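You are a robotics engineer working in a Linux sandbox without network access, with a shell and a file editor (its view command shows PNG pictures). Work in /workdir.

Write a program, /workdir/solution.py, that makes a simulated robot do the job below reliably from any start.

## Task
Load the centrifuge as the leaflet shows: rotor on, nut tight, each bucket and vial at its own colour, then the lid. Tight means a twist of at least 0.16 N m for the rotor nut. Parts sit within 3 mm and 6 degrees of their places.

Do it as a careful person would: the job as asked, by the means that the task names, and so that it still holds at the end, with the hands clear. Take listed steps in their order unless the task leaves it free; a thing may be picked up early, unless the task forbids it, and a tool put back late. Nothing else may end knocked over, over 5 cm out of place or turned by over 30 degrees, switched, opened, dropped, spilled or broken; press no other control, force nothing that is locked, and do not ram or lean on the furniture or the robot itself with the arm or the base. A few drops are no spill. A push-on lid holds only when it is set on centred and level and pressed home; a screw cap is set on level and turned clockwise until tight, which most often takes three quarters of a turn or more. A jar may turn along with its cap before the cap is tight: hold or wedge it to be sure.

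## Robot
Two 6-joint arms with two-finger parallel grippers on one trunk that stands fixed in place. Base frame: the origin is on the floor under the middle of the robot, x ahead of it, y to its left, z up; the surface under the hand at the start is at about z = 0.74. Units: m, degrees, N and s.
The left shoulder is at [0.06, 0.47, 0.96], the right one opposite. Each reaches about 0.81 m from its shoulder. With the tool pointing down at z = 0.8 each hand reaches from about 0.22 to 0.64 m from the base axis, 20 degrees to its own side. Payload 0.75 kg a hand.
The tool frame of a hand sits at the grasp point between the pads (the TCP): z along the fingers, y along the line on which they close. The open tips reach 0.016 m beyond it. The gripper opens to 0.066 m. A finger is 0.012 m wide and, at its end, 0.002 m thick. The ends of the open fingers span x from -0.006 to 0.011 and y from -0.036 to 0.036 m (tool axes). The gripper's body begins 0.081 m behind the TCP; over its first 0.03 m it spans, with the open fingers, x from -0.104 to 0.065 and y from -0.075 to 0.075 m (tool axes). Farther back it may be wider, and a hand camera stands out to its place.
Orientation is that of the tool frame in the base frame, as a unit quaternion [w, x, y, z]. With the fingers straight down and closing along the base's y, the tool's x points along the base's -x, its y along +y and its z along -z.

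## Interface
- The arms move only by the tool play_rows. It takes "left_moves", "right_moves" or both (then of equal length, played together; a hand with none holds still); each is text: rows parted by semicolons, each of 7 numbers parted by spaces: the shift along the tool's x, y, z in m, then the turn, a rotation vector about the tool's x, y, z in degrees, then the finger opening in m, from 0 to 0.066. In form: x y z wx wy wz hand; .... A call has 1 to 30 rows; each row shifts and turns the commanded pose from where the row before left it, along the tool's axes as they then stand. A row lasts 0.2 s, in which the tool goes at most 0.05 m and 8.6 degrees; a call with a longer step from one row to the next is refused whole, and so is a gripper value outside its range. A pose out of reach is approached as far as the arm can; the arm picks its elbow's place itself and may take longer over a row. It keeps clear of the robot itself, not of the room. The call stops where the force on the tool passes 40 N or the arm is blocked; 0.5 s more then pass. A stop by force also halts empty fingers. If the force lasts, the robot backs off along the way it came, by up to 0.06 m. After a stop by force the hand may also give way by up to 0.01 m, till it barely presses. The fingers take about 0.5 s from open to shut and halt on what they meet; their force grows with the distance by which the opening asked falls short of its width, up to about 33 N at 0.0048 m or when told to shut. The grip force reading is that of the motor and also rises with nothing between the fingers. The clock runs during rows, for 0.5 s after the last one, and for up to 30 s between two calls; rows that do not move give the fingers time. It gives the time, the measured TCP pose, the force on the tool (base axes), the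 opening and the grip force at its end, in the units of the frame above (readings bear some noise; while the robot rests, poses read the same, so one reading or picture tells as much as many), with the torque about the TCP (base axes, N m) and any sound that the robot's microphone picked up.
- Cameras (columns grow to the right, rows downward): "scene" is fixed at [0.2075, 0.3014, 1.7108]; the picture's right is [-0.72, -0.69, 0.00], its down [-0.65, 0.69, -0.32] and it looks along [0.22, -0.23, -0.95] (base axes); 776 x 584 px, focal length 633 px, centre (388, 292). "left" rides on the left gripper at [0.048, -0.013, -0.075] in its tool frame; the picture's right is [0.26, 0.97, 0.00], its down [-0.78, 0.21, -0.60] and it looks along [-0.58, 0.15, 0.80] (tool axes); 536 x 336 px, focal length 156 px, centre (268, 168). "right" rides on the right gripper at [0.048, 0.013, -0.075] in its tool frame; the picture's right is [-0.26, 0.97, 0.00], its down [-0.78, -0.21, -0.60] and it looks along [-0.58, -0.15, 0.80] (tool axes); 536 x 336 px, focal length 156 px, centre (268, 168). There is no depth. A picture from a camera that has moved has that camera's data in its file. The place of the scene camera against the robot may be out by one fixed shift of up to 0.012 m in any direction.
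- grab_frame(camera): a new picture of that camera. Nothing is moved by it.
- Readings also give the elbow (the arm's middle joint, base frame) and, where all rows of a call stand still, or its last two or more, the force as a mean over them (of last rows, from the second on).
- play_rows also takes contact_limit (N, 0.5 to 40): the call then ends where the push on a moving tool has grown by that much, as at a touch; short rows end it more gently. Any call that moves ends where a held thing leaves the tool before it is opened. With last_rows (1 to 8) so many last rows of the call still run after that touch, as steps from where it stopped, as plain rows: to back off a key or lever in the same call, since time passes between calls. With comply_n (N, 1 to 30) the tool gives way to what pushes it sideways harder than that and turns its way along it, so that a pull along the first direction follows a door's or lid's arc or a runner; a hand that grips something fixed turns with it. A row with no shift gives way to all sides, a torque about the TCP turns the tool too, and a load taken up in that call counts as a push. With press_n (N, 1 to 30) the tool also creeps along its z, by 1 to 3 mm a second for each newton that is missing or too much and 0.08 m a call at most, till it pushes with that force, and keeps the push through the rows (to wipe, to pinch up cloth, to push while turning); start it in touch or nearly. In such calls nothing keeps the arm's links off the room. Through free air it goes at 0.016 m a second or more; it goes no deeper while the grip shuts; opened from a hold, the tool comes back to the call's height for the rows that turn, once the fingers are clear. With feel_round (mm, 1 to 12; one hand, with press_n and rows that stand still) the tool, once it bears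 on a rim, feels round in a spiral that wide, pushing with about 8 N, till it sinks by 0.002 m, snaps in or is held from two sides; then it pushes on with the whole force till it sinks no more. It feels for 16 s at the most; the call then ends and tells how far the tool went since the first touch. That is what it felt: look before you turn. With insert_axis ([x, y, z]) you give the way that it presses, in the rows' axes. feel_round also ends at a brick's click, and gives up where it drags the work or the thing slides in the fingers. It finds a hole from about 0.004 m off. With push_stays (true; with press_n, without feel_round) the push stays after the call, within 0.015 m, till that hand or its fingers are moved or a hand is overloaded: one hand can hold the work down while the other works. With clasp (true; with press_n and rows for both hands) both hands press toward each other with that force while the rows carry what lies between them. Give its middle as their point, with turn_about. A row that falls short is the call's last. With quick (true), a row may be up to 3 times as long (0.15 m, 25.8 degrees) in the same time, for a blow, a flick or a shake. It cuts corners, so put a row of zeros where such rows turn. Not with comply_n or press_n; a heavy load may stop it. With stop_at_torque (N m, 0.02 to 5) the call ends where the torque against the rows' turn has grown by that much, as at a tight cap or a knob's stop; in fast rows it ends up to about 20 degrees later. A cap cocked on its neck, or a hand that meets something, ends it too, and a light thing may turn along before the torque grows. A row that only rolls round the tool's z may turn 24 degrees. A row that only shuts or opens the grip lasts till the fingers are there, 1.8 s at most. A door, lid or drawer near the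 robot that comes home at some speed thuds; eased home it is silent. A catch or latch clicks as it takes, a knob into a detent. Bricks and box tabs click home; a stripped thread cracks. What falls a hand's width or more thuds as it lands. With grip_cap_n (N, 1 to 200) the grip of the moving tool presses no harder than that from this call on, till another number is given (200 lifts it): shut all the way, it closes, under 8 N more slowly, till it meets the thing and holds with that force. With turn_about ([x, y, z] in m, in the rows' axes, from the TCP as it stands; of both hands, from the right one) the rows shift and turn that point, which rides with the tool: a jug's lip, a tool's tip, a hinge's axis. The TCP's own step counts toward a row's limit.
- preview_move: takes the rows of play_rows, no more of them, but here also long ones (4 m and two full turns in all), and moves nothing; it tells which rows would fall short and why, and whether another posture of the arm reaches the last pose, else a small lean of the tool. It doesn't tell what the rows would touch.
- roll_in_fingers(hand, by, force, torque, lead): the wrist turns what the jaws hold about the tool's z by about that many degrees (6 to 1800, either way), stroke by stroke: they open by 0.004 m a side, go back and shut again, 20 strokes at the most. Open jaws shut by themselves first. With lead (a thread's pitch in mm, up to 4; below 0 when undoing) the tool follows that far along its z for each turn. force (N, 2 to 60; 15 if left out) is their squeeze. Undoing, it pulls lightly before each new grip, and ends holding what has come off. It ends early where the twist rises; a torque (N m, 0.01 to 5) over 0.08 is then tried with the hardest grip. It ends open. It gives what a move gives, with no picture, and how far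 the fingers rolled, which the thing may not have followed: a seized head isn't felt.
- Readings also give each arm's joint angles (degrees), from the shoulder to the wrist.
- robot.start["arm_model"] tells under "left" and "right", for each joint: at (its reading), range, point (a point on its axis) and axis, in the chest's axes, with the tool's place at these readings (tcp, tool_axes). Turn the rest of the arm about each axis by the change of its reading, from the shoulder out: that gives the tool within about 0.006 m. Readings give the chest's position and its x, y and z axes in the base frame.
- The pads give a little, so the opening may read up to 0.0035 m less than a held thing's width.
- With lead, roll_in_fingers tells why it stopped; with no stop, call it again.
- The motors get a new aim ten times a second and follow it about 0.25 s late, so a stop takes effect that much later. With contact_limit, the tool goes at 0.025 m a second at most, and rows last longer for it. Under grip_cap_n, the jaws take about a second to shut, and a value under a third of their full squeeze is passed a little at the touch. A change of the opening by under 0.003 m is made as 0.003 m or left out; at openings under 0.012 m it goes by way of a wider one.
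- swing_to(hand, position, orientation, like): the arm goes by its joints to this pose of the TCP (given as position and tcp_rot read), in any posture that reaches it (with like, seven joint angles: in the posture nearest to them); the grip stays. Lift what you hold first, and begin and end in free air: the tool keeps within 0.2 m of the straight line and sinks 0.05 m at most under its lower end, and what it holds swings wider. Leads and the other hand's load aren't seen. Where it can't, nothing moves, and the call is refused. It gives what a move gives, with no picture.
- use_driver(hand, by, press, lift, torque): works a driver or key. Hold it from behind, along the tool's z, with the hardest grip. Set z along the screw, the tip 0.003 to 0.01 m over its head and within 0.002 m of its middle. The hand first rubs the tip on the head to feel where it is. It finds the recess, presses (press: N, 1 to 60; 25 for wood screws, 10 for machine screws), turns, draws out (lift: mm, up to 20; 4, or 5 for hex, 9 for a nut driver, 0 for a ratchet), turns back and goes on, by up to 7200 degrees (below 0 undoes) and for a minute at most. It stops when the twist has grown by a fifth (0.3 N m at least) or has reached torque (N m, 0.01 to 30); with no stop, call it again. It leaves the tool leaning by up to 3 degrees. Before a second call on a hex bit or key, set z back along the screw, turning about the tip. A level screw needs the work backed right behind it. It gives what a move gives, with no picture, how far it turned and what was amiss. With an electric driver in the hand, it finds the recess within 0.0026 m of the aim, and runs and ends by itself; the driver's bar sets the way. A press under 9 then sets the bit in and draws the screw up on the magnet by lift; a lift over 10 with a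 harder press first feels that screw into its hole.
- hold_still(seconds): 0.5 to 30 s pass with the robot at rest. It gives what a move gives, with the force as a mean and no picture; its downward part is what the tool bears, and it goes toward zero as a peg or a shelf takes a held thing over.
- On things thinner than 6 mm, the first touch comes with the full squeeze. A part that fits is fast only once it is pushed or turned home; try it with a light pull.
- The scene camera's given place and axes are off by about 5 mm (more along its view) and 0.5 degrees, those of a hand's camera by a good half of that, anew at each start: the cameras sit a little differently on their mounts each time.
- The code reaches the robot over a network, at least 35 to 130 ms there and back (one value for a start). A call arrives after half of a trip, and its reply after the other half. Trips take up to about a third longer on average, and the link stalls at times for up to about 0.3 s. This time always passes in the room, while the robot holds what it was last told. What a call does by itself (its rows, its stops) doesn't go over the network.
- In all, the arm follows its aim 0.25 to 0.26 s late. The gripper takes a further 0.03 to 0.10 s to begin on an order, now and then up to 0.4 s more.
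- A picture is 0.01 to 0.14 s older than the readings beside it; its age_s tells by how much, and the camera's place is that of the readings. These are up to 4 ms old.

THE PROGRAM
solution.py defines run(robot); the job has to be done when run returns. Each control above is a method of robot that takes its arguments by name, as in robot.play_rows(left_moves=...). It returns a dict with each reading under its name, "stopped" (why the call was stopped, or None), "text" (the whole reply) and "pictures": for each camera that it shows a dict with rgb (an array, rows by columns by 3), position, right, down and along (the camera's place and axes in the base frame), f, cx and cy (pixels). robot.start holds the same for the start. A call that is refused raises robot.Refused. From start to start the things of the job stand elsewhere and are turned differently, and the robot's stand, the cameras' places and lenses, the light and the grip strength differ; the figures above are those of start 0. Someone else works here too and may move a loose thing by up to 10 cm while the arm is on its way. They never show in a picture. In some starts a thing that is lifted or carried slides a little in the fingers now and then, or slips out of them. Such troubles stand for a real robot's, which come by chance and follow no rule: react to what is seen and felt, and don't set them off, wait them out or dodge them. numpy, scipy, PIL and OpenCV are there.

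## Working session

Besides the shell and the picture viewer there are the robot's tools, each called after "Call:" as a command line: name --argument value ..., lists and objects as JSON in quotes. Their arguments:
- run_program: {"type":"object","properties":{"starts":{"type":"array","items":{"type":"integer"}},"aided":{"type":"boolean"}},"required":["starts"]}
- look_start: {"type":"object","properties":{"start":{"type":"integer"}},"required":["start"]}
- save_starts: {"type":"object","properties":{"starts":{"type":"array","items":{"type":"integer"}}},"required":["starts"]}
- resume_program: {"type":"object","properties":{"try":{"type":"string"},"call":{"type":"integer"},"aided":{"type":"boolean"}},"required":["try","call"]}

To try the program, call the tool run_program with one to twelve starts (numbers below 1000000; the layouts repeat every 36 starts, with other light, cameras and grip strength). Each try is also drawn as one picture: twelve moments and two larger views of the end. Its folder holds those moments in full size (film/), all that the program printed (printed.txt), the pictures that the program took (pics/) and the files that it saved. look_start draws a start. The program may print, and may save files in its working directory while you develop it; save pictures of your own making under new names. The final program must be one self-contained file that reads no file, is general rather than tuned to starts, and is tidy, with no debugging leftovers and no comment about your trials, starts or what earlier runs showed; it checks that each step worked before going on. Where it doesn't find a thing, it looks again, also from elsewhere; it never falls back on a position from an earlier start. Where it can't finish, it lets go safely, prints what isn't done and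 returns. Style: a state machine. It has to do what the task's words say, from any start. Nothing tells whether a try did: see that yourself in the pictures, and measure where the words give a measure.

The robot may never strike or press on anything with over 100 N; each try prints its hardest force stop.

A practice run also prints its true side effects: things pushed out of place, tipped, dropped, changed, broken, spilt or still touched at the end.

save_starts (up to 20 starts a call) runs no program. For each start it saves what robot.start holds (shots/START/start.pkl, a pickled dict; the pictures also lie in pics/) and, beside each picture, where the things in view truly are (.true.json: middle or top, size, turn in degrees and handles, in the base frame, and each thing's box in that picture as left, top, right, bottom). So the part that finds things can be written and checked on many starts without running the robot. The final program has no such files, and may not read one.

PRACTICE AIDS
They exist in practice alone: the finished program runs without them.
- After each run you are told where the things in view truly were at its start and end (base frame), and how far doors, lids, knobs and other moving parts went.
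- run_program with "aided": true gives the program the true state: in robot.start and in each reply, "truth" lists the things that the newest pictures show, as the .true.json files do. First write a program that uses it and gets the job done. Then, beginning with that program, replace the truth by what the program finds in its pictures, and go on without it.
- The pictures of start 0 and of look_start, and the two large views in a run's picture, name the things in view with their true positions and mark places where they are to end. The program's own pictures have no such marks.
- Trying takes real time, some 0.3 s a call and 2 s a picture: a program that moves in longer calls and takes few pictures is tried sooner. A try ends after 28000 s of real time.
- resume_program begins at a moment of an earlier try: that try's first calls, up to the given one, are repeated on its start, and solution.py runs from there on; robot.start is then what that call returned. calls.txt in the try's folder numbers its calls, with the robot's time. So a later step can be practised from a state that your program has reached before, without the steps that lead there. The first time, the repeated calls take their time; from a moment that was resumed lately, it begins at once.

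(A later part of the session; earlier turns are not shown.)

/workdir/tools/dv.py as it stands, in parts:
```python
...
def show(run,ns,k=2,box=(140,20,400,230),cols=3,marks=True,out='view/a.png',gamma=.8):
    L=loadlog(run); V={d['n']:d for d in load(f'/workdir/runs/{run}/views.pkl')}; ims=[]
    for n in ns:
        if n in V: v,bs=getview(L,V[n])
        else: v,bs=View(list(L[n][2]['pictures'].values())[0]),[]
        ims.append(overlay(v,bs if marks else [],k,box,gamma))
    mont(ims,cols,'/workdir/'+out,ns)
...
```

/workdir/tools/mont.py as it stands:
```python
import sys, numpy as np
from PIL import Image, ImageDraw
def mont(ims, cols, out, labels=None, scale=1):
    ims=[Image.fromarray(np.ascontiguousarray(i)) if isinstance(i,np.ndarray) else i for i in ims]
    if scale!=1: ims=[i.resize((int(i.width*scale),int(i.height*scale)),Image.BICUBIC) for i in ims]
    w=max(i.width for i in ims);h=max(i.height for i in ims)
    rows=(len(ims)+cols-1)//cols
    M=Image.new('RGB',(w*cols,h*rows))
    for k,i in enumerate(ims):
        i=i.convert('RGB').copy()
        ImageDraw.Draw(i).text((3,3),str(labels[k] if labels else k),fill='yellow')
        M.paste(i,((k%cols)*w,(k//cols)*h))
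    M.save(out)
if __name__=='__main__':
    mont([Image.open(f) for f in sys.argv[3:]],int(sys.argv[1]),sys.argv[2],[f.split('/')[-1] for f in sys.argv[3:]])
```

```bash
cd /workdir && awk '$1>=186 && $1<=330' runs/031_start487/trace.txt | cut -c1-230 | grep -v "move err" | head -170
```

```text
186 == survey t373 
190   stock - [] + []
190 == review t381 
192   look 672/740 d[-0.4 -0.  -0.2]0.3
192 == search t388 
192 == choose t388 
192 == approach t388 blue bucket[ -47. -296.   23.] t0 d611
192   plan right lean 15 cost 0.5 op43 [75.3 -0.5 66. ] 0.005 True
194   look 135/158 d[ 0.2  0.7 -2.3]0.4
194   stock - [] + []
194 == grasp t394 
196   look 125/158 d[ 0.4  0.  -0.1]0.1 bucket 7/137 [1.  2.9 0. ]0.0 z-0.0
196 SETBACK the blue bucket is not where it was
196 == recover t397 
198 == survey t401 
202   stock - ['blue bucket[ -47. -295.   23.] t0 d400'] + ['blue bucket[  -3. -250.   13.] t82 d582']
202 == review t407 
205   look 741/816 d[0.9 0.1 1.4]0.3
205 == search t418 
205 == choose t418 
205 == approach t418 red bucket[ -30. -160.   23.] t0 d539
205   plan right lean 15 cost 0.4 op43 [35.3 39.6 66. ] 0.005 True
207   look 155/200 d[-0.8 -0.4 -0.8]0.3
207   stock - [] + []
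207 == grasp t427 
209   look 126/158 d[ 0.2 -0.2  0.2]0.1 bucket 83/113 [ 0.2 -0.1  0. ]0.0 z-0.0
211   look 129/166 d[-0.1  0.2  0.2]0.0 bucket 83/119 [ 0.2 -0.   0. ]0.0 z-0.0
214   look 125/161 d[-0.  -0.1 -0.1]0.0 bucket 72/110 [0. 0. 0.]0.0 z-0.0
216   look 127/157 d[ 0.2 -0.1 -0.4]0.0
216     held 104/138 104/140[ 0.   0.1 -0.1][-0.   0.1  0. ]
216 == insert t436 
218   look 267/316 d[-0.4  0.6 -0.1]0.2 rotor 266/292 [-0.1  0.2  0. ]0.1 z93.2
218     held 107/138 108/140[-0.  -0.1  0.4][-0.  -0.2  0. ] off[-1.3  1.8 63.2]t0.5
220   look 248/309 d[-0.2  0.  -0.1]0.1 rotor 280/292 [-0.  0. -0.]0.0 z93.2
220     held 101/138 99/138[ 0.1 -0.1  0.3][-0.  -0.1  0. ] off[ 1.3 -0.1 53.7]t0.2
223   look 522/601 d[ 0.2 -0.1  0.2]0.0
223     held 110/139 109/140[ 0.1 -0.1  0.2][-0. -0.  0.] off[ 0.1 -0.8 38.9]t0.3
224   STAB err [-0.3  0.4 -0. ] 0.2 F [1.2 1.3 3.6] tq0.03 op27.4
225   look 498/593 d[-0.   0.1 -0.1]0.1
225     held 82/118 84/118[-0.1 -0.1  0.2][ 0.  -0.2 -0. ] off[-0.4  0.6 27.9]t0.1
226   STAB err [0.4 0.4 0.8] 0.4 F [-1.1  0.6  3.8] tq0.06 op27.4
227   look 398/486 d[-0.   0.1  0. ]0.1
227     held 65/86 65/86[ 0.1 -0.   0.1][-0.  0.  0.] off[0.2 0.5 5.8]t0.3
227 == release t449 
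229 == check t452 red bucket[35. 40. 89.] t0 d821
230   look 508/591 d[ 0.1 -0.1 -0. ]0.1 bucket 67/84 [-0.2  0.9 -0.1]0.6 z65.9
230 == choose t452 
230 == approach t452 red bucket[-159. -276.   23.] t0 d612
230   plan right lean -7 cost 1.2 op43 [ 35.  -40.3  66. ] 0.005 True
232   look 121/131 d[-1.  -0.2  1.1]0.2
232   stock - [] + []
232 == grasp t458 
234   look 83/93 d[-0.6  0.1  0.3]0.1 bucket 99/120 [-0.3 -0.   0. ]0.0 z-0.0
236   look 55/67 d[ 0.3 -0.2 -0.1]0.2 bucket 89/123 [ 0.4 -0.1  0. ]0.0 z-0.0
239   look 30/38 d[-0.4 -0.  -0.2]0.0 bucket 83/117 [-0.6 -0.7  0. ]0.0 z-0.0
241   look 72/76 d[-0.1 -0.3  0.3]0.1
241     held 80/117 87/117[-0.1  0.2 -0.1][-0.1 -0.1 -0. ]
241 == insert t468 
243   look 269/272 d[0.8 0.1 0.5]0.2 rotor 162/178 [ 0.1 -0.3  0. ]0.4 z93.2
243     held 76/118 79/117[ 0.1  0.  -0. ][-0.1  0.1 -0. ] off[ 2.4  3.2 68.9]t1.0
245   look 247/258 d[ 0.2 -0.1 -0.3]0.1 rotor 147/162 [ 0.1 -0.2  0. ]0.1 z93.3
245     held 77/118 78/118[ 0.1  0.1 -0. ][-0.1  0.2 -0. ] off[-0.3 -0.2 48.9]t0.2
248   look 379/403 d[-0.2 -0.1 -0.2]0.0
248     held 84/119 83/119[-0.1 -0.   0. ][-0.1 -0.1 -0. ] off[-0.8 -0.8 38.7]t0.2
249   STAB err [ 0.  -0.2 -0.3] 0.2 F [ 0.9 -0.1  3.5] tq-0.04 op27.6
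250   look 357/369 d[ 0.1 -0.1  0. ]0.0
250     held 71/104 72/103[-0.  -0.1  0.1][-0. -0. -0.] off[ 0.2 -0.2 27.6]t0.2
251   STAB err [ 0.4 -0.2 -1. ] 0.2 F [1.7 1.  2.9] tq-0.06 op27.6
252   look 283/308 d[0.  0.1 0.3]0.2
252     held 59/91 61/90[ 0.  -0.1 -0. ][-0.  0. -0.] off[0.3 0.  4.5]t0.1
252 == release t480 
254 == check t484 red bucket[ 35. -41.  89.] t0 d787
255   look 426/449 d[ 0.2  0.  -0.1]0.1 bucket 76/83 [ 0.1 -0.1 -0.5]0.5 z65.5
255 == choose t484 
255 == approach t484 blue bucket[-134. -167.   23.] t0 d625
255   plan right lean 7 cost 0.1 op43 [-4.7 -0.7 66. ] 0.005 True
257   look 178/198 d[-0.9 -0.4  1. ]0.4
257   stock - [] + []
257 == grasp t490 
259   look 147/182 d[-0.5  0.1  0.3]0.0 bucket 123/132 [0.  0.2 0. ]0.0 z-0.0
261   look 115/161 d[-0.2  0.1 -1.2]0.2 bucket 120/144 [-0.6 -0.6  0. ]0.0 z-0.0
265   look 102/144 d[ 0.2 -0.2 -0.1]0.1 bucket 108/134 [ 0.3 -0.4  0. ]0.0 z-0.0
267   look 147/160 d[ 0.2 -0.1  0.7]0.1
267     held 102/133 106/135[ 0.   0.3 -0.1][-0.1  0.   0. ]
267 == insert t501 
269   look 414/427 d[-0.2  0.5 -0.6]0.4 rotor 204/234 [-0.3  0.1  0. ]0.5 z93.3
269     held 100/134 100/137[0.  0.3 0.1][-0.1 -0.   0. ] off[ 0.1  1.9 62.4]t0.8
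271   look 390/414 d[ 0.2  0.  -0.4]0.1 rotor 206/228 [-0.1  0.1  0. ]0.0 z93.3
271     held 95/134 94/134[0.1 0.3 0. ][-0.1  0.1  0. ] off[-1.   1.1 52.9]t0.1
274   look 565/624 d[-0.2  0.   0.4]0.1
274     held 90/133 90/133[ 0.1  0.3 -0. ][-0.1  0.1  0. ] off[-0.3 -0.6 40.4]t0.3
275   STAB err [-0.  -0.2 -1.9] 0.1 F [1.9 1.8 2.5] tq0.01 op27.6
276   look 542/606 d[ 0.  -0.  -0.1]0.1
276     held 77/113 76/113[-0.2  0.2 -0.1][-0.1 -0.2  0. ] off[ 0.2 -0.2 26.2]t0.2
277   STAB err [-0.1  0.5 -0.3] 0.2 F [-1.4 -1.8  3.3] tq0.00 op27.6
278   look 430/522 d[-0.  -0.2 -0. ]0.0
278     held 72/90 73/90[-0.   0.1 -0. ][-0. -0.  0.] off[0.1 0.  4.6]t0.2
278 == release t513 
280 == check t516 blue bucket[-5. -0. 89.] t0 d866
281   look 597/647 d[0.  0.2 0.1]0.1 bucket 69/84 [-0.  -0.  -0.5]0.1 z65.5
281 == choose t516 
281 == approach t516 blue vial[-97. 233.  30.] t0 d608
281   plan right lean 30 cost 2.0 op32 [75.4 -1.  69. ] 0.003 True
283   look 174/179 d[ 0.   0.1 -0.3]0.1
283   stock - [] + []
283 == grasp t523 
285   look 197/202 d[ 0.1 -0.1  0.1]0.1 vial 104/118 [0.  0.1 0. ]0.0 z0.0
287   look 182/198 d[-0.1  0.2 -0.2]0.0 vial 92/116 [0.2 0.3 0. ]0.0 z0.0
291   look 180/194 d[0.1 0.1 0. ]0.0 vial 79/107 [1.4 1.4 0. ]0.0 z0.0
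293   look 167/174 d[-0.1 -0.1 -0.1]0.0
293     held 79/109 85/109[ 0.3  0.1 -0.2][-0.1  0.4  0. ]
293 == insert t535 
295   look 293/320 d[-0.6  0.3 -0.2]0.2 bucket 32/86 [-2.8 -1.4  0. ]0.0 z66.3
295     held 76/108 91/111[0. 0. 0.][0. 0. 0.] SLID[ 1.2  0.8 -1.6][-0.7  1.3  0.4] off[-1.5  1.5 81.4]t1.0
297   look 232/309 d[ 0.1 -0.1  0.2]0.1 bucket 13/70 [0.2 0.6 0. ]0.0 z66.3
297     held 97/111 99/111[ 0.  -0.2 -0. ][ 0.1  0.  -0.1] off[ 0.7  0.8 63.2]t0.4
300   look 224/318 d[-0.1  0.2 -0.2]0.0
300     held 89/110 89/111[ 0.2 -0.3 -0.1][ 0.2  0.2 -0.1] off[-0.1  1.2 48.3]t0.4
301   STAB err [-0.  -0.2  0.5] 0.2 F [ 0.4 -0.2  3.1] tq-0.04 op16.4
302   look 228/328 d[-0.  0. -0.]0.0
302     held 79/101 82/102[-0.  -0.1 -0. ][ 0.1 -0.  -0. ] off[-0.   0.1 36.5]t0.3
303   STAB err [-0.1 -0.4  0.2] 0.2 F [-0.6 -0.4  3.3] tq-0.08 op16.4
304   look 159/248 d[ 0.2 -0.1 -0. ]0.1
304     held 40/47 40/47[ 0.1 -0.  -0. ][-0.   0.1  0. ] off[-0.1 -0.3  3.1]t0.2
304 == release t549 
306 == check t552 blue vial[75. -1. 99.] t0 d930
307   look 234/338 d[-0.   0.2 -0.2]0.1 vial 15/60 [ 0.  -0.3 -1. ]0.4 z69.0
307 SETBACK the blue vial did not stay where it was put
307 == recover t552 
309 == survey t556 
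313   stock - [] + []
313 == review t564 
316   look 270/327 d[ 0.6 -0.7 -1. ]0.3
316 == search t574 
316 == choose t574 
316 == approach t574 blue vial[75. -1. 99.] t0 d400
316   plan right lean 15 cost 0.4 op32 [75.4 -1.  69. ] 0.003 True
319   look 372/440 d[-0.6  0.4  0.2]0.4
319   stock - ['blue vial[75. -1. 99.] t0 d0', 'lid[104. 204.  22.] t1 d477'] + ['lid[101. 204.  27.] t1 d443']
319 == choose t588 
319 == survey t588 
323   stock - [] + []
323 == review t596 
325   look 285/339 d[ 0.1 -0.1 -0.4]0.1
325 == search t604 
327   look 153/153 d[-0.   0.2  0. ]0.2
327   stock - [] + []
329   look 200/201 d[-0.9  0.1  0.6]0.1
329   stock - [] + []
```

```bash
cd /workdir/tools && python -c "
from dv import *
show('031_start487',[194,196,205,295],k=2,box=(90,0,440,280),cols=2,marks=False)
"; cat ../src/40_parts.py
```

```text
# ---------------------------------------------------------------- the loose parts

COLOURS = {"red": RED, "blue": BLUE}
PAINTS = (RED, BLUE, GOLD, DARK)


def rings(tube, count=20):
    a = np.arange(count) * 2 * np.pi / count
    return np.array([(*(tube.at + tube.radius * np.array([c, s])), z)
                     for z in (tube.bottom, tube.top) for c, s in zip(np.cos(a), np.sin(a))])


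class Part(Body):
    """A part that is round about its z axis, with its origin in the middle of its foot.

    It is gripped on the last of its solids, at grip_height. It can rest on a level top
    at each of its tilts, and across the board's edge at about edge_tilt. Its patches of
    colour are (paint, strength, points round the patch). In its place its foot is at the
    level seat; it may be seen up to proud above that and astray beside it. It begins to go
    in at entry above the seat, is best let go at one of the heights let_go, and slides home
    by itself from as high as deep.
    """
    faint, sample_pixels = 5.0, 2.0
    kind, grip_height, tilts, edge_tilt, overhang, keyed = "", 0.0, (0,), 0.0, .003, False
    count, seat, entry, let_go, deep, proud, astray = 1, 0.0, 0.0, (0.0,), .009, .006, .006

    def __init__(self, T=None, colour=None):
        super().__init__(T)
        self.colour, self.placed, self.detail, self.views = colour, False, 0.0, []
        self.height, self.width = self.solids[-1].top, 2 * self.solids[-1].radius
        self.radius = max(tube.radius for tube in self.solids)
        self.points = np.vstack([rings(tube) for tube in self.solids])

    def __str__(self):
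        return f"{self.colour} {self.kind}" if self.colour else self.kind

    @property
    def middle(self):
        return outer(self.T, EZ * self.height / 2)

    @property
    def lying(self):
        return tilt(self.T) > 33 * DEG

    @property
    def by_edge(self):
        return -self.overhang < max(abs(self.T[:2, 3]) - BOARD.high[:2]) < self.radius + .004

    @property
    def flat(self):
        """Whether it surely stands upright."""
        return not self.lying and not (self.by_edge and self.edge_tilt)

    def freedom(self, shift, turn):
        """The covariance of its pose where it rests, if it may be out by a shift and a turn."""
        turns = [EZ * turn * (self.keyed or self.lying)]
        if self.lying:
            turns.append(self.T[:3, 1] * min(turn, 4 * DEG))
        elif not self.flat:
            turns += [EX * self.edge_tilt, EY * self.edge_tilt]
        spread = np.array([np.r_[np.cross(axis, self.T[:3, 3] - self.middle), axis] for axis in turns])
        return spread.T @ spread + variances(shift, shift, .002 * (not self.flat), 0, 0, 0)

    def silhouette(self, eye, tubes, channel):
        groups = []
        for tube in tubes:
            rows = outline(tube, eye, channel)
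            others = [Tube(t.radius, t.bottom, t.top) for t in tubes if t is not tube]
            groups.append(rows[~hidden(others, eye, rows[:, PLACE], np.inf)])
        return np.vstack(groups)

    def top_edges(self, eye, tube, bore=0.0):
        """Where the lit top of a tube meets its darker side, and its dark bore."""
        rim = circle(tube.radius, tube.top, LIGHT)
        rim = rim[(unit((eye - rim[:, PLACE]) * [1, 1, 0]) * rim[:, INSIDE]).sum(1) < -.3]
        rows = np.vstack([rim[:len(rim) * (not self.lying)], circle(bore, tube.top, DARK)[:99 * (bore > 0)]])
        return rows[:len(rows) * int(eye[2] > tube.top + .2 * norm(eye[:2]))]


class Rotor(Part):
    """Its blue holes lie along x and its red ones along y."""
    kind, grip_height, keyed = "rotor", .0195, True
    seat, entry, let_go = SEAT, .0235, (0.0,)
    play = variances(.0003, .0003, .0001, 0, 0, 1.5 * DEG)
    solids = (Tube(.059, 0, .008), Tube(.016, .008, .024))
    holes = (("blue", (.04, 0)), ("blue", (-.04, 0)), ("red", (0, .04)), ("red", (0, -.04)))

    def patches(self):
        return [(COLOURS[colour], strength, rings(Tube(radius, .008, .0085, at=at)))
                for colour, at in self.holes for radius, strength in ((.0176, .7), (.0118, 0))]

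    def edges(self, eye):
        rows = [circle(.059, .008, LIGHT)]
        for colour, at in self.holes:
            rows += [circle(.0176, .0085, COLOURS[colour], at), circle(.0125, .0085, COLOURS[colour], at, False)]
        rows = np.vstack(rows)
        return rows[~hidden(self.solids, eye, rows[:, PLACE])]


class Nut(Part):
    kind, grip_height, tilts, edge_tilt = "rotor nut", .0115, (0, 49 * DEG, 90 * DEG), 8 * DEG
    seat, entry, let_go, proud = SEAT + .024, .011, (.002,), .009
    solids = (Tube(.0085, 0, .005), Tube(.0126, .005, .016))

    def patches(self):
        return [(GOLD, 1, rings(tube)) for tube in self.solids]

    def edges(self, eye):
        return np.vstack([self.silhouette(eye, self.solids, GOLD), self.top_edges(eye, self.solids[1], .0028)])


class Bucket(Part):
    kind, grip_height, tilts = "bucket", .043, (0, 83 * DEG)
    count, seat, entry, let_go, deep = 2, .066, .035, (.005, .013, .02), .025
    play = variances(.0012, .0012, 0, 0, 0, 0)
    solids = (Tube(.008, 0, .0035), Tube(.0107, .0035, .0355), Tube(.0145, .0355, .0465))

    def patches(self):
        return [(COLOURS[self.colour], 1, rings(tube)) for tube in self.solids]

    def edges(self, eye):
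        rows = self.silhouette(eye, self.solids, COLOURS[self.colour])
        if self.T[2, 3] > HOUSING.high[2] + .005 and self.T[2, 3] < self.seat + .012:
            # In the rotor it stands on a ring of its own colour, which swallows its lower outline.
            rows = rows[rows[:, 2] > self.height - 1e-4]
        return np.vstack([rows, self.top_edges(eye, self.solids[2], .0086)])


class Vial(Part):
    kind, grip_height, tilts = "vial", .055, (0, 88 * DEG)
    count, seat, entry, let_go, deep = 2, .069, .043, (.003, .012, .02), .025
    solids = (Tube(.0078, 0, .0485), Tube(.0088, .0485, .0605))
    liquids = {"red": Tube(.007, .006, .04), "blue": Tube(.007, .006, .0265)}

    def patches(self):
        return [(COLOURS[self.colour], strength, rings(tube))
                for tube, strength in ((self.liquids[self.colour], .35), (self.solids[1], 1))]

    def edges(self, eye):
        tubes, channel = (self.liquids[self.colour], self.solids[1]), COLOURS[self.colour]
        rows = self.silhouette(eye, tubes, channel)
        # From the side the round foot shows by its liquid, from above by its milky glass.
        foot = dome(.0072, eye, channel) if self.lying else dome(.0078, eye, LIGHT)
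        return np.vstack([rows[rows[:, 2] > .0065], foot, *(self.top_edges(eye, tube) for tube in tubes)])


class Lid(Part):
    """It is clear but for its knob."""
    kind, grip_height, edge_tilt, overhang = "lid", .049, 4 * DEG, .07
    seat, entry, let_go, deep, proud, astray = .1045, .007, (-.003,), .003, .003, .0035
    solids = (Tube(.086, 0, .036), Tube(.0128, .036, .0567))

    def hides(self, eye, X):
        return self.solids[1].hides(inner(self.T, eye), inner(self.T, X), 1.0)

    def patches(self):
        return [(DARK, 1, rings(self.solids[1]))]

    def edges(self, eye):
        return np.vstack([outline(self.solids[1], eye, DARK), outline(self.solids[0], eye, GLASS)])
```

View /workdir/view/a.png

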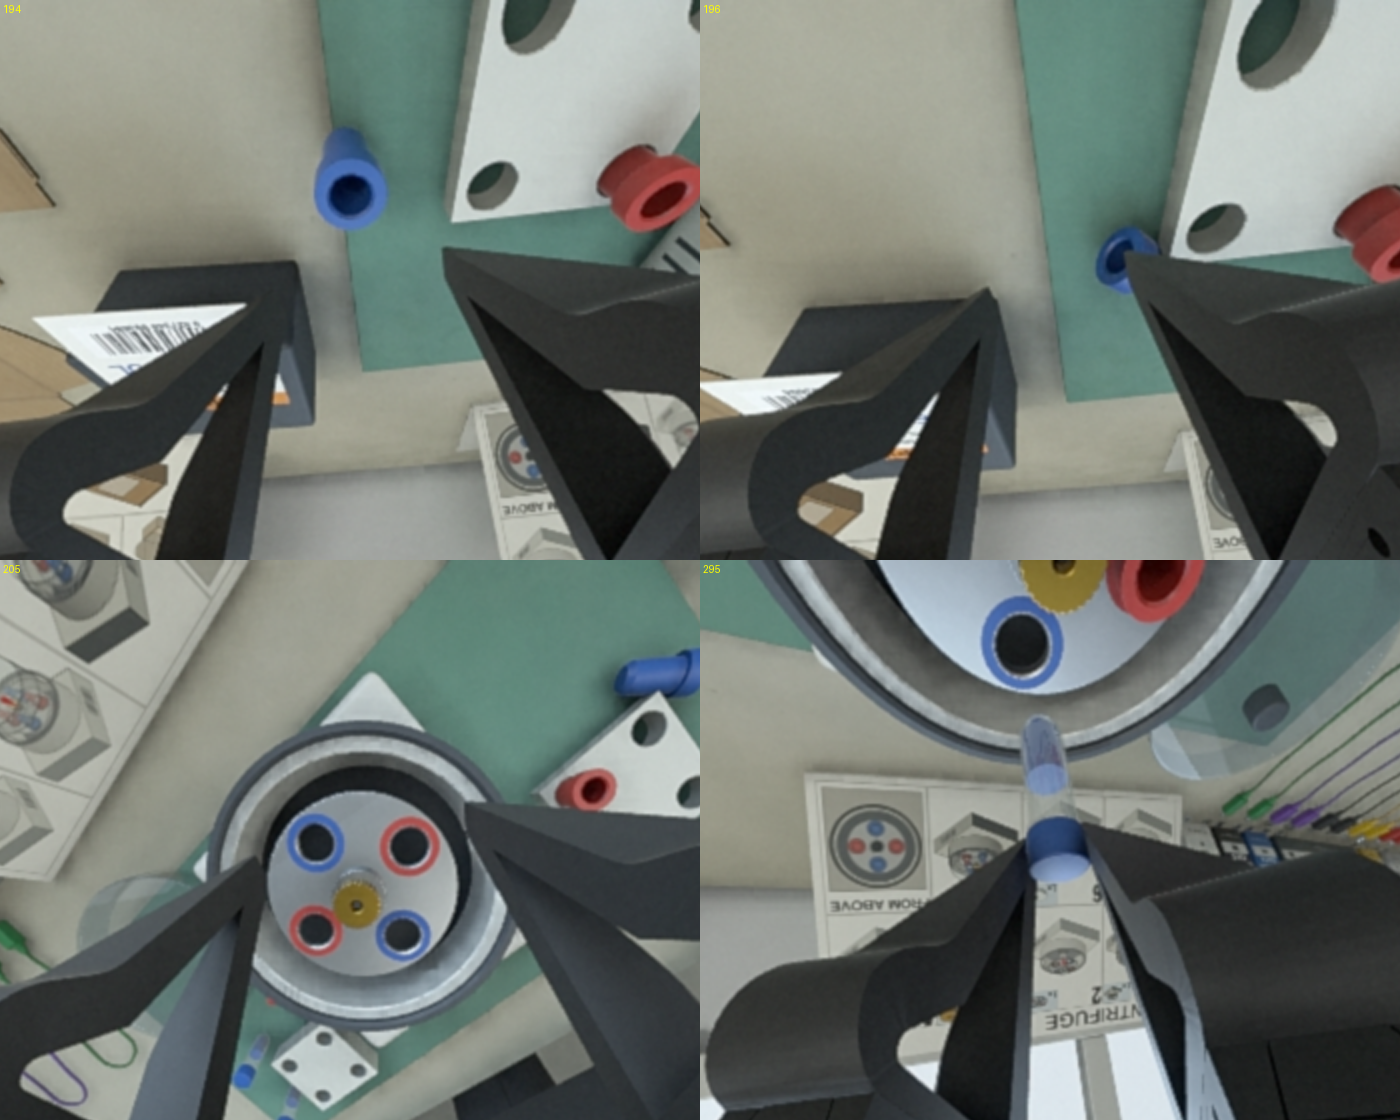

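```bash
cd /workdir && cat src/45_search.py
```

```text
# ---------------------------------------------------------------- finding parts

SEARCHED = Box((-.27, .26), (-.42, .42), (-1, 1))
FEEDER_TOP = .066
LOW_LEVELS = (0, TABLE)
ALL_LEVELS = (*LOW_LEVELS, *(box.high[2] for box in BLOCKS))
SORTS = {RED: [(Bucket, "red"), (Vial, "red")], BLUE: [(Bucket, "blue"), (Vial, "blue")],
         GOLD: [(Nut, None)], DARK: [(Lid, None)]}


def paint_maps(view):
    """How surely each pixel shows each of the PAINTS, from 0 to 1."""
    r, g, b = np.moveaxis(np.log(view.rgb + 8), 2, 0)
    size = int(view.f * .045 / max(view.eye[2] - .04, .08)) | 1
    shade = cv2.morphologyEx(g, cv2.MORPH_CLOSE, np.ones((size, size))) - g
    red = (np.minimum(r - g, r - b) - np.maximum(g - b - .15, 0) - .07) / .5
    blue = (np.minimum(b - g, b - r) - .08) / .3
    gold = (g - b - 3 * np.maximum(abs(r - g - .14) - .2, 0) - .25) / .6
    dark = (shade - 2 * np.maximum(abs(b - r - .12) - .2, 0) - 3 * np.maximum(g - r - .2, 0) - .1) / .25
    return np.clip(np.dstack([red, blue, gold, dark]), 0, 1)


def painted(view, T, patches, corner, shape):
    """The paint maps that patches at pose T would give, in a window of the picture."""
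    layers = np.zeros((len(PAINTS), *shape), np.uint8)
    for paint, strength, points in patches:
        hull = cv2.convexHull(np.int32(np.clip(view.project(outer(T, points)) - corner, -2000, 2000) * 16))
        cv2.fillConvexPoly(layers[PAINTS.index(paint)], hull, 255 * strength, cv2.LINE_8, 4)
    return cv2.GaussianBlur(np.float32(np.moveaxis(layers, 0, 2)) / 255, (0, 0), .8)


def rests(part, level, angle):
    """The poses, turned all ways, in which a part rests on a level at one of its tilts."""
    count = 16 if angle else 12 if part.keyed else 1
    for k in range(count):
        R = rz(k * (2 if angle else 1) * np.pi / count) @ ry(angle)
        yield pose(EZ * (level - (part.points @ R[2]).min()), R)


def in_rack(part):
    holes = RACK_HOLES[part.kind][2] if part.kind in RACK_HOLES else ()
    return not part.lying and abs(part.T[2, 3]) < .005 and any(norm(part.T[:2, 3] - at) < .008 for at in holes)


def plausible(part, kit):
    """Whether the part could truly rest where it is put."""
    if in_rack(part):
        return True
    X = outer(part.T, np.vstack([part.points * k for k in (1, (1, 1, .35), (.6, .6, .35), (.3, .3, .35))]))
    if SEARCHED.distance(part.middle) > 0 or min(solid.distance(X).min() for solid in kit.solids[1:]) < -.006:
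        return False
    beyond_board = max(abs(part.middle[:2]) - BOARD.high[:2])
    level = X[:, 2].min() if part.lying else part.T[2, 3]
    if level > .012:
        borne = any(abs(level - box.high[2]) < .004 and box.distance(part.middle * [1, 1, .01]) < 0 for box in BLOCKS)
        return borne and all(norm(part.middle[:2] - holes).min() > .026 for _, _, holes in RACK_HOLES.values())
    if level > TABLE / 2:
        return beyond_board < .004 + .2 * part.radius
    return beyond_board > -.007 * (not part.flat)


def push_clear(part):
    """Shift a part that seems to reach into the side of the housing or of a rack, till it only touches."""
    X = outer(part.T, part.points)
    for box in () if in_rack(part) else BLOCKS:
        within = X[box.distance(X + EZ * .004) < 0]
        if len(within):
            shifts = [*(np.eye(3) * (box.high - within.min(0)))[:2], *(np.eye(3) * (box.low - within.max(0)))[:2]]
            shift = min(shifts, key=norm)
            part.T = shifted(part.T, shift * (norm(shift) < .006))


def find_feeder(view):
    """The box that the label feeder fills, from the orange band of its label, or None."""
    steps = np.moveaxis(np.mgrid[-.05:.3:.002, -.55:-.31:.002], 0, 2)
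    pixels = np.float32(view.project(np.dstack([steps, np.full(steps.shape[:2], FEEDER_TOP)])))
    r, g, b = np.moveaxis(np.log(cv2.remap(view.rgb, pixels, None, cv2.INTER_LINEAR) + 8), 2, 0)
    band = cv2.boxFilter(np.float32((r - g > .25) & (g - b > .3)), -1, (36, 6))
    if band.max() < .3:
        return None
    x, y = steps[band > .85 * band.max()].mean(0)
    return Box((x - .085, x + .07), (y - .07, y + .073), (-.1, FEEDER_TOP))


class Search:
    """Explains the coloured blobs of a view, one after the other, as parts that rest on one of some levels."""

    def __init__(self, view, kit, known, levels):
        self.view, self.kit, self.levels, self.maps = view, kit, levels, paint_maps(view)
        view.blockers = [body for body in view.blockers if not isinstance(body, (Part, Kit))] + [kit]
        for part in known:
            self.take(part)

    def take(self, part):
        """Count what a part shows as explained, and what lies behind it as hidden."""
        cover = painted(self.view, part.T, part.patches(), 0, self.maps.shape[:2])
        self.maps[cv2.dilate(cover, np.ones((3, 3))) > .03] = 0
        self.view.blockers.append(part)

    def window(self, corner, shape, level):
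        """A window of the paint maps, and which of its pixels see down to a level."""
        maps = cv2.warpAffine(self.maps, np.float32(np.c_[np.eye(2), -corner]), shape[::-1], flags=cv2.INTER_NEAREST)
        pixels = corner + np.moveaxis(np.mgrid[:shape[0]:2, :shape[1]:2][::-1], 0, 2) + .5
        seen = self.view.sees(self.view.on_level(pixels, level).reshape(-1, 3)).reshape(pixels.shape[:2])
        seen = np.maximum(seen.repeat(2, 0).repeat(2, 1), maps[..., :-1].max(2) > .5)
        return maps * seen[..., None], np.float32(seen)

    def guesses(self, pixel, sort, colour):
        """For each way to rest, the poses in which a part best explains the paint near a pixel."""
        view, model = self.view, sort(None, colour)
        patches = model.patches()
        centre = np.mean([points.mean(0) for _, _, points in patches], 0)
        scale = view.f / max(inner(view.T, view.on_level(pixel, .03))[2], .05) * (1 + norm(pixel - view.centre) / view.f / 3)
        half = int(min(max(norm(points - centre).max() for _, _, points in patches) * scale + 3, 100))
        corner = np.int32(pixel) - 2 * half
        maps, seen = self.window(corner, (4 * half,) * 2, centre[2])
        for level, angle in itertools.product(self.levels, model.tilts):
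            found = []
            for T in rests(model, level, angle):
                middle = outer(T, centre)
                cover = painted(view, shifted(T, view.on_level(pixel, middle[2]) - middle), patches, corner + half, (2 * half,) * 2)
                overlap = np.maximum(cv2.matchTemplate(maps, cover, cv2.TM_CCORR), 0)
                expected = cv2.matchTemplate(seen, (cover ** 2).sum(2), cv2.TM_CCORR) + .05 * (cover ** 2).sum() + 1
                gains = np.where(overlap > .25 * expected, overlap ** 2 / expected, 0)
                _, gain, _, at = cv2.minMaxLoc(gains)
                found.append((gain, sort(shifted(T, view.on_level(pixel + at - half, middle[2]) - middle), colour)))
            found.sort(key=lambda guess: -guess[0])
            possible = (guess for guess in found if guess[0] > 0 and plausible(guess[1], self.kit))
            yield from itertools.islice(possible, 5 if angle else 1)

    def verified(self, gain, part):
        """Fit a guess by its edges, and tell how well it stands up."""
        view = self.view
        pixel_size = norm(part.middle - view.eye) / view.f
        fit = align(view, loose=part, loose_cov=part.freedom(1.5 * pixel_size, 7 * DEG))
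        hits, samples = fit.hits[1], fit.samples[1]
        shown = view.sees(outer(part.T, part.points[-20:]), part).mean()
        part.detail = shown * hits / max(samples, 1) / pixel_size
        if hits < max(.5 * samples, 10) or gain < 15 or shown < .3 or not plausible(part, self.kit):
            return 0
        return hits - .6 * (samples - hits) + 2 * np.sqrt(gain)

    def blobs(self, paint, level=.5):
        """The middles of a paint's blobs, the largest first."""
        _, _, stats, centres = cv2.connectedComponentsWithStats(np.uint8(self.maps[..., PAINTS.index(paint)] > level))
        pixels = stats[:, cv2.CC_STAT_AREA]
        good = (pixels >= 14) & (SEARCHED.distance(self.view.on_level(centres, .03)) < .03)
        return [centres[k] for k in 1 + np.argsort(-pixels[1:]) if good[k]]

    def knobs(self):
        """Dark spots of the size of the lid's knob."""
        view, knob = self.view, Lid.solids[1]
        size = view.f * knob.radius / max(view.eye[2] - knob.top, .08)
        level = cv2.GaussianBlur(np.log(view.rgb[..., 1] + 8), (0, 0), size / 2.5)
        steps = [np.rint(2 * size * np.array([np.cos(a), np.sin(a)])).astype(int) for a in np.arange(12) * np.pi / 6]
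        contrast = np.sort([np.roll(level, step, (0, 1)) for step in steps], 0)[2] - level
        peaks = (contrast > .1) & (contrast == cv2.dilate(contrast, np.ones((int(3 * size),) * 2)))
        pixels = np.argwhere(peaks & (self.maps[..., PAINTS.index(DARK)] > .5))[:, ::-1]
        X = view.on_level(pixels, knob.top)
        return pixels[view.sees(X) & (SEARCHED.distance(X) < 0) & (self.kit.distance(X * (1, 1, .7)) > .03)]

    def explain(self, pixel, sorts):
        """The best part for the paint at a pixel, with its score."""
        guesses = [guess for sort in sorts for guess in self.guesses(pixel, *sort)]
        guesses = [guess for guess in guesses if guess[0] > .6 * max(gain for gain, _ in guesses)]
        return max(((self.verified(*guess), guess[1]) for guess in guesses), key=lambda pair: pair[0], default=(0, None))

    def find_single(self, sort, pixels, likeliest, enough):
        """Try pixels for a part of which there is only one, from its likeliest place outward."""
        best = (0, None)
        for pixel in sorted(pixels, key=lambda pixel: norm(self.view.on_level(pixel, .03)[:2] - likeliest))[:12]:
            best = max(best, self.explain(pixel, [(sort, None)]), key=lambda pair: pair[0])
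            if best[0] > enough:
                break
        if best[1]:
            self.take(best[1])
        return [best[1]] if best[1] else []

    def find_all(self, paint):
        found, tried = [], []
        while True:
            pixel = next((p for p in self.blobs(paint) if all(norm(p - q) > 1 for q in tried)), None)
            if pixel is None:
                return found
            tried.append(pixel)
            score, part = self.explain(pixel, SORTS[paint])
            if score > 0:
                found.append(part)
                self.take(part)

    def find(self):
        found = self.find_single(Rotor, self.blobs(RED, .25), (.1, -.22), 100)
        found += self.find_all(RED) + self.find_all(BLUE) + self.find_single(Nut, self.blobs(GOLD), (-.1, .28), 30)
        return found + self.find_single(Lid, self.knobs(), (.1, .22), 80)


def colour_shown(view, part):
    """What share of a coloured part's top shows its colour in a view."""
    X = outer(part.T, rings(Tube(.38 * part.width, part.height, part.height)))
    x, y = np.rint(view.project(X[view.sees(X, part)])).astype(int).T
    return (paint_maps(view)[y, x, PAINTS.index(COLOURS[part.colour])] > .3).sum() / max(len(x), 10)


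def recognise(view, part):
    """What share of a known part's edges a view shows, or None if it has no good sight of it.

    A good match that shows more detail than any before refines the part's pose.
    """
    distance = norm(part.middle - view.eye)
    shown = view.sees(outer(part.T, part.points[-20:]), part).mean()
    if view.f / distance < 550 or shown < .6:
        return None
    before = part.T
    fit = align(view, loose=part, loose_cov=part.freedom(.003, 5 * DEG))
    match = fit.hits[1] / max(fit.samples[1], 1)
    if match >= (.7 if part.detail else .45) and shown * match * view.f / distance > .8 * part.detail:
        part.detail = shown * match * view.f / distance
    else:
        part.T = before
    return match


def reconsider(part, kit):
    """Settle how a part rests from all the views of it, as one alone can be ambiguous."""
    middle, seen_as, views = part.middle, part.T, []
    for view in map(copy, part.views):
        view.blockers = [body for body in view.blockers
                         if not isinstance(body, Part) or norm(body.middle - middle) > .016]
        views.append(view)
    best = (0, seen_as)
    for level, angle in itertools.product(LOW_LEVELS, part.tilts):
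        for T in rests(part, level, angle):
            part.T = shifted(T, (middle - outer(T, EZ * part.height / 2)) * [1, 1, 0])
            if plausible(part, kit):
                fit = align(views[-1], loose=part, loose_cov=part.freedom(.003, 10 * DEG), witnesses=views[:-1])
                score = fit.hits[1] - .6 * (fit.samples[1] - fit.hits[1])
                best = max(best, (score * plausible(part, kit), part.T), key=lambda pair: pair[0])
    part.T = best[1]
    fit = align(views[-1], loose=part, loose_cov=part.freedom(.0015, 2 * DEG))
    if fit.hits[1] < .55 * fit.samples[1]:
        part.T, part.views = seen_as, part.views[-1:]
```

```bash
cd /workdir && awk '$1>=400 && $1<=460' runs/031_start559/trace.txt | cut -c1-230 | head -100; cd tools;  python -c "
from dv import *
show('031_start559',[432,434,436,438,446,450],k=2,box=(110,0,420,250),cols=3,marks=False)
"
```

```text
401   look 35/47 d[-0.2 -0.1  0.1]0.1 vial 91/111 [ 0.8 -0.3 -0. ]1.3 z9.6
402   move err [-0.1 -0.6 -2.4] 0.2 F [ 1.6  5.  -6.7] tq0.15 op59.2
403   look 46/49 d[ 0.7 -0.1  0.4]0.1
403     held 83/111 84/111[ 0.1 -0.   0.1][-0.  0. -0.]
403 == set_down t776 
406   look 82/98 d[ 0.5 -0.2 -1.5]0.5
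406     held 84/111 83/111[0.  0.  0.1][-0.  0. -0.] off[ 3.  2. 33.]t88.3
407   move err [ 2.2 -0.6  0.7] 0.5 F [-0.3 -0.8  3.2] tq0.01 op59.2
408   look 54/70 d[0.4 0.1 0.3]0.1
408     held 85/111 85/111[0.  0.  0.1][-0. -0. -0.] off[ 2.5 -0.5 13. ]t87.9
409   STAB err [ 2.1 -0.4  4.6] 0.3 F [ 2.8 -0.6 12.7] tq0.08 op59.2
410   look 45/50 d[0.  0.1 0.3]0.0
410     held 76/111 77/111[0.  0.1 0.1][-0. -0. -0.] off[ 2.2 -0.4  2.9]t87.9
411   STAB err [2.8 0.4 8. ] 0.4 F [-1.3 -1.  14. ] tq0.10 op59.2
412   look 45/52 d[ 0.  -0.2 -0.1]0.1
412     held 73/111 74/111[0.  0.1 0.1][-0.  0. -0.] off[2.9 0.1 3. ]t88.1
412 == release t793 
414   move err [ 1.2  0.3 -0.1] 0.3 F [ 3.   1.6 -6.8] tq-0.04 op66.1
414 == check t797 red vial[  43. -160.    9.] t88 d1181
415   look 85/104 d[-0.1 -0.  -0.3]0.1 vial 85/103 [1.1 0.  0.4]2.6 z8.2
415 == choose t797 
415 == approach t797 red vial[  43. -159.   10.] t87 d1181
415   plan right lean -67 cost 8.8 op32 [ -60.4 -193.    18.7] 0.0 False
417   look 98/115 d[-0.1  0.4 -0.5]0.3
417   stock - [] + []
417 == choose t811 
417 == approach t811 red vial[  44. -158.    8.] t89 d683
417   plan right lean -67 cost 11.2 op32 [ -60.4 -193.    18.7] 0.0 False
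419   look 97/114 d[-0.  -0.1 -0.1]0.1
419   stock - [] + []
419 == grasp t823 
420   move err [ 0.9 -0.6  0. ] 0.2 F [1.4 0.4 4.4] tq0.13 op31.8
421   look 85/116 d[ 0.1  0.1 -0. ]0.0 vial 66/79 [ 0.5  0.2 -1.7]1.5 z7.0
422   move err [ 0.3 -1.3  1.4] 0.5 F [-4.7 -2.2  3.5] tq0.09 op31.8
423   look 68/107 d[ 0.2  0.4 -0.1]0.1 vial 68/79 [ 1.5 -1.9  1. ]2.8 z8.0
424   move err [ 0.4 -0.7 -0.5] 0.1 F [4.5 0.9 3.6] tq0.03 op32.2
426   look 72/111 d[-0.   0.   0.1]0.1 vial 62/69 [-1.3  3.8 -0.1]1.5 z7.9
427   move err [-0.2  0.4  1.6] 0.1 F [ 1.2  0.3 -7.4] tq-0.06 op16.4
428   look 90/107 d[-0.2 -0.2 -0.2]0.1
428     held 57/68 63/69[-0.   0.2 -0.1][-0.1 -0.  -0.1]
428 == set_down t834 
431   look 115/176 d[-0.   1.   2.5]0.8
431     held 49/92 53/86[0. 0. 0.][0. 0. 0.] SLID[1.9 0.3 5. ][-0.1  5.1 -0.3] off[-1.5  7.8 34.5]t4.4
432   move err [0.1 1.3 0. ] 0.6 F [4.3 1.3 0.7] tq0.05 op16.4
433   look 69/70 d[0.  0.1 0. ]0.0
433     held 53/85 54/85[ 0.1  0.  -0.1][-0. -0. -0.] off[-0.   2.1 12.2]t0.6
434   STAB err [-0.9  0.4  0.9] 0.4 F [-4.9 -1.3  5.9] tq0.09 op16.4
435   look 77/80 d[ 0.1 -0.1 -0.2]0.1
435     held 50/85 49/85[ 0.1  0.1 -0.1][-0. -0. -0.] off[-1.1  0.4 -1.1]t0.4
435 == release t845 
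437   move err [ 0.1  0.1 -2.4] 0.2 F [ 9.4  2.5 -5.9] tq-0.04 op24.1
437 == check t849 red vial[ -61. -193.   49.] t0 d681
438   look 110/141 d[0.5 0.3 0.1]0.2 vial 19/73 [-1.1 -0.6  0. ]0.0 z18.7
438 SETBACK the red vial did not stay where it was put
438 == recover t849 
440   move err [ 0.5 -0.  -0.4] 0.2 F [ 1.8  0.2 -5.3] tq-0.08 op31.1
440 == survey t852 
444   stock - [] + []
444 == review t858 
447   look 485/612 d[ 1.1 -0.4  0.2]0.4
447 == search t868 
447 == choose t868 
447 == approach t868 red vial[ -61. -193.   49.] t0 d400
447   plan right lean 7 cost 0.1 op32 [ 33.7 -40.8  69. ] 0.003 True
449   look 211/249 d[ 0.2 -0.3 -1.3]0.4
449   stock - [] + []
449 == choose t875 
449 == approach t875 red vial[ -56. -196.   49.] t0 d437
449   plan right lean 7 cost 0.1 op32 [ 33.7 -40.8  69. ] 0.003 True
451   look 209/241 d[-0.3 -0.  -0.1]0.1
451   stock - ['red vial[ -56. -196.   49.] t0 d0'] + []
451 == choose t879 
451 == survey t879 
455   stock - [] + ['red vial[ -52. -199.   30.] t0 d418']
455 == review t888 
457   look 339/489 d[ 0.2  0.5 -0.2]0.1
457 == search t897 
457 == choose t897 
457 == approach t897 red vial[ -52. -199.   30.] t0 d418
457   plan right lean 7 cost 0.1 op32 [ 33.7 -40.8  69. ] 0.003 True
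459   look 188/227 d[-0.1 -0.6 -0.8]0.2
459   stock - ['red vial[ -52. -199.   30.] t0 d0'] + []
459 == choose t902 
459 == survey t902 Traceback (most recent call last):
  File "<string>", line 3, in <module>
    show('031_start559',[432,434,436,438,446,450],k=2,box=(110,0,420,250),cols=3,marks=False)
    ~~~~^^^^^^^^^^^^^^^^^^^^^^^^^^^^^^^^^^^^^^^^^^^^^^^^^^^^^^^^^^^^^^^^^^^^^^^^^^^^^^^^^^^^^
  File "/workdir/tools/dv.py", line 58, in show
    else: v,bs=View(list(L[n][2]['pictures'].values())[0]),[]
                         ~~~~~~~^^^^^^^^^^^^
KeyError: 'pictures'
```

```bash
cd /workdir/tools;  python -c "
from dv import *
show('031_start559',[431,433,435,438,449,451],k=3,box=(160,20,370,220),cols=3,marks=False)
"; cat ../src/30_kit.py | head -60
```

```text
# ---------------------------------------------------------------- the kit

BOARD_ABOVE_FLOOR = 0.75
TABLE = -0.01
BOARD = Box((-.16, .16), (-.3, .3), (TABLE, 0))
SPINDLE = (.035, 0.0)
SEAT, STUD_TOP, LEDGE, RIM = .093, .128, .107, .1116
HOUSING = Box((-.09, .135), (-.1, .1), (0, .055))
BOWL = Tube(.0942, .05, RIM, at=SPINDLE)
BUCKET_RACK = Box((-.1085, -.0122), (-.2431, -.1429), (0, .0187))
VIAL_RACK = Box((-.1264, -.048), (.1338, .2142), (0, .0267))
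BLOCKS = (HOUSING, BUCKET_RACK, VIAL_RACK)
RACK_HOLES = {"bucket": (BUCKET_RACK, .0115, list(itertools.product((-.03, -.09), (-.16, -.225)))),
              "vial": (VIAL_RACK, .0087, list(itertools.product((-.0625, -.1125), (.148, .2))))}


class Kit(Body):
    """The board with the centrifuge and the two racks."""
    faint, sample_pixels = 5.0, 4.0
    solids = (BOARD, BUCKET_RACK, VIAL_RACK, HOUSING,
              Tube(.0915, .05, LEDGE, .0797, SPINDLE), Tube(.0942, LEDGE, RIM, .0875, SPINDLE),
              Tube(.0133, .05, SEAT, at=SPINDLE), Tube(.006, SEAT, STUD_TOP, at=SPINDLE))

    def __init__(self):
        super().__init__(pose())
        rows = [circle(.0942, RIM, DARK, SPINDLE), circle(.0875, LEDGE + .001, LIGHT, SPINDLE),
                circle(.0797, .0574, DARK, SPINDLE), circle(.0133, SEAT, LIGHT, SPINDLE)]
        for rack, radius, holes in RACK_HOLES.values():
            rows.append(rectangle(*np.c_[rack.low, rack.high][:2], rack.high[2], LIGHT))
            rows += [circle(radius, rack.high[2], DARK, at) for at in holes]
        self.rows = np.vstack(rows)
        self.border = rectangle(*np.c_[BOARD.low, BOARD.high][:2], 0, GREEN, .005)

    def edges(self, eye):
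        border = self.border.copy()
        border[((eye - border[:, PLACE]) * border[:, INSIDE]).sum(1) < 0, 2] = TABLE
        rows = np.vstack([self.rows, border])
        return rows[~hidden(self.solids, eye, rows[:, PLACE] + .003 * unit(eye - rows[:, PLACE]))]


def find_kit(view, kit):
    """The pose of the robot's base in the kit's frame, from the scene camera, or None."""
    cell, cells = .005, 320
    r, g, b = np.moveaxis(view.rgb, 2, 0)
    green = np.float32((g > 1.14 * r + 2) & (g > .98 * b) & (b > .72 * g) & (g > 30))
    steps = (np.arange(cells) - (cells - 1) / 2) * cell
    grid = np.stack([*np.meshgrid(steps, steps), np.zeros((cells, cells))], -1)
    width, length = np.rint((BOARD.high - BOARD.low)[:2] / cell).astype(int)
    view.T, best = view.given, (0, None)
    for angle in np.arange(-30, 31, 1.5) * DEG:
        frame = pose((.5, 0, BOARD_ABOVE_FLOOR), rz(angle))
        flat = cv2.remap(green, np.float32(view.project(outer(frame, grid))), None, cv2.INTER_LINEAR)
        within, around = (cv2.boxFilter(flat, -1, (width + k, length + k), normalize=False) for k in (0, 6))
        score = 2 * within - around
        at = np.unravel_index(np.argmax(score), score.shape)
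        if score[at] > best[0]:
            best = score[at], frame @ pose(grid[at] - [cell / 2, cell / 2, 0])
    if best[0] < .15 * width * length:
```

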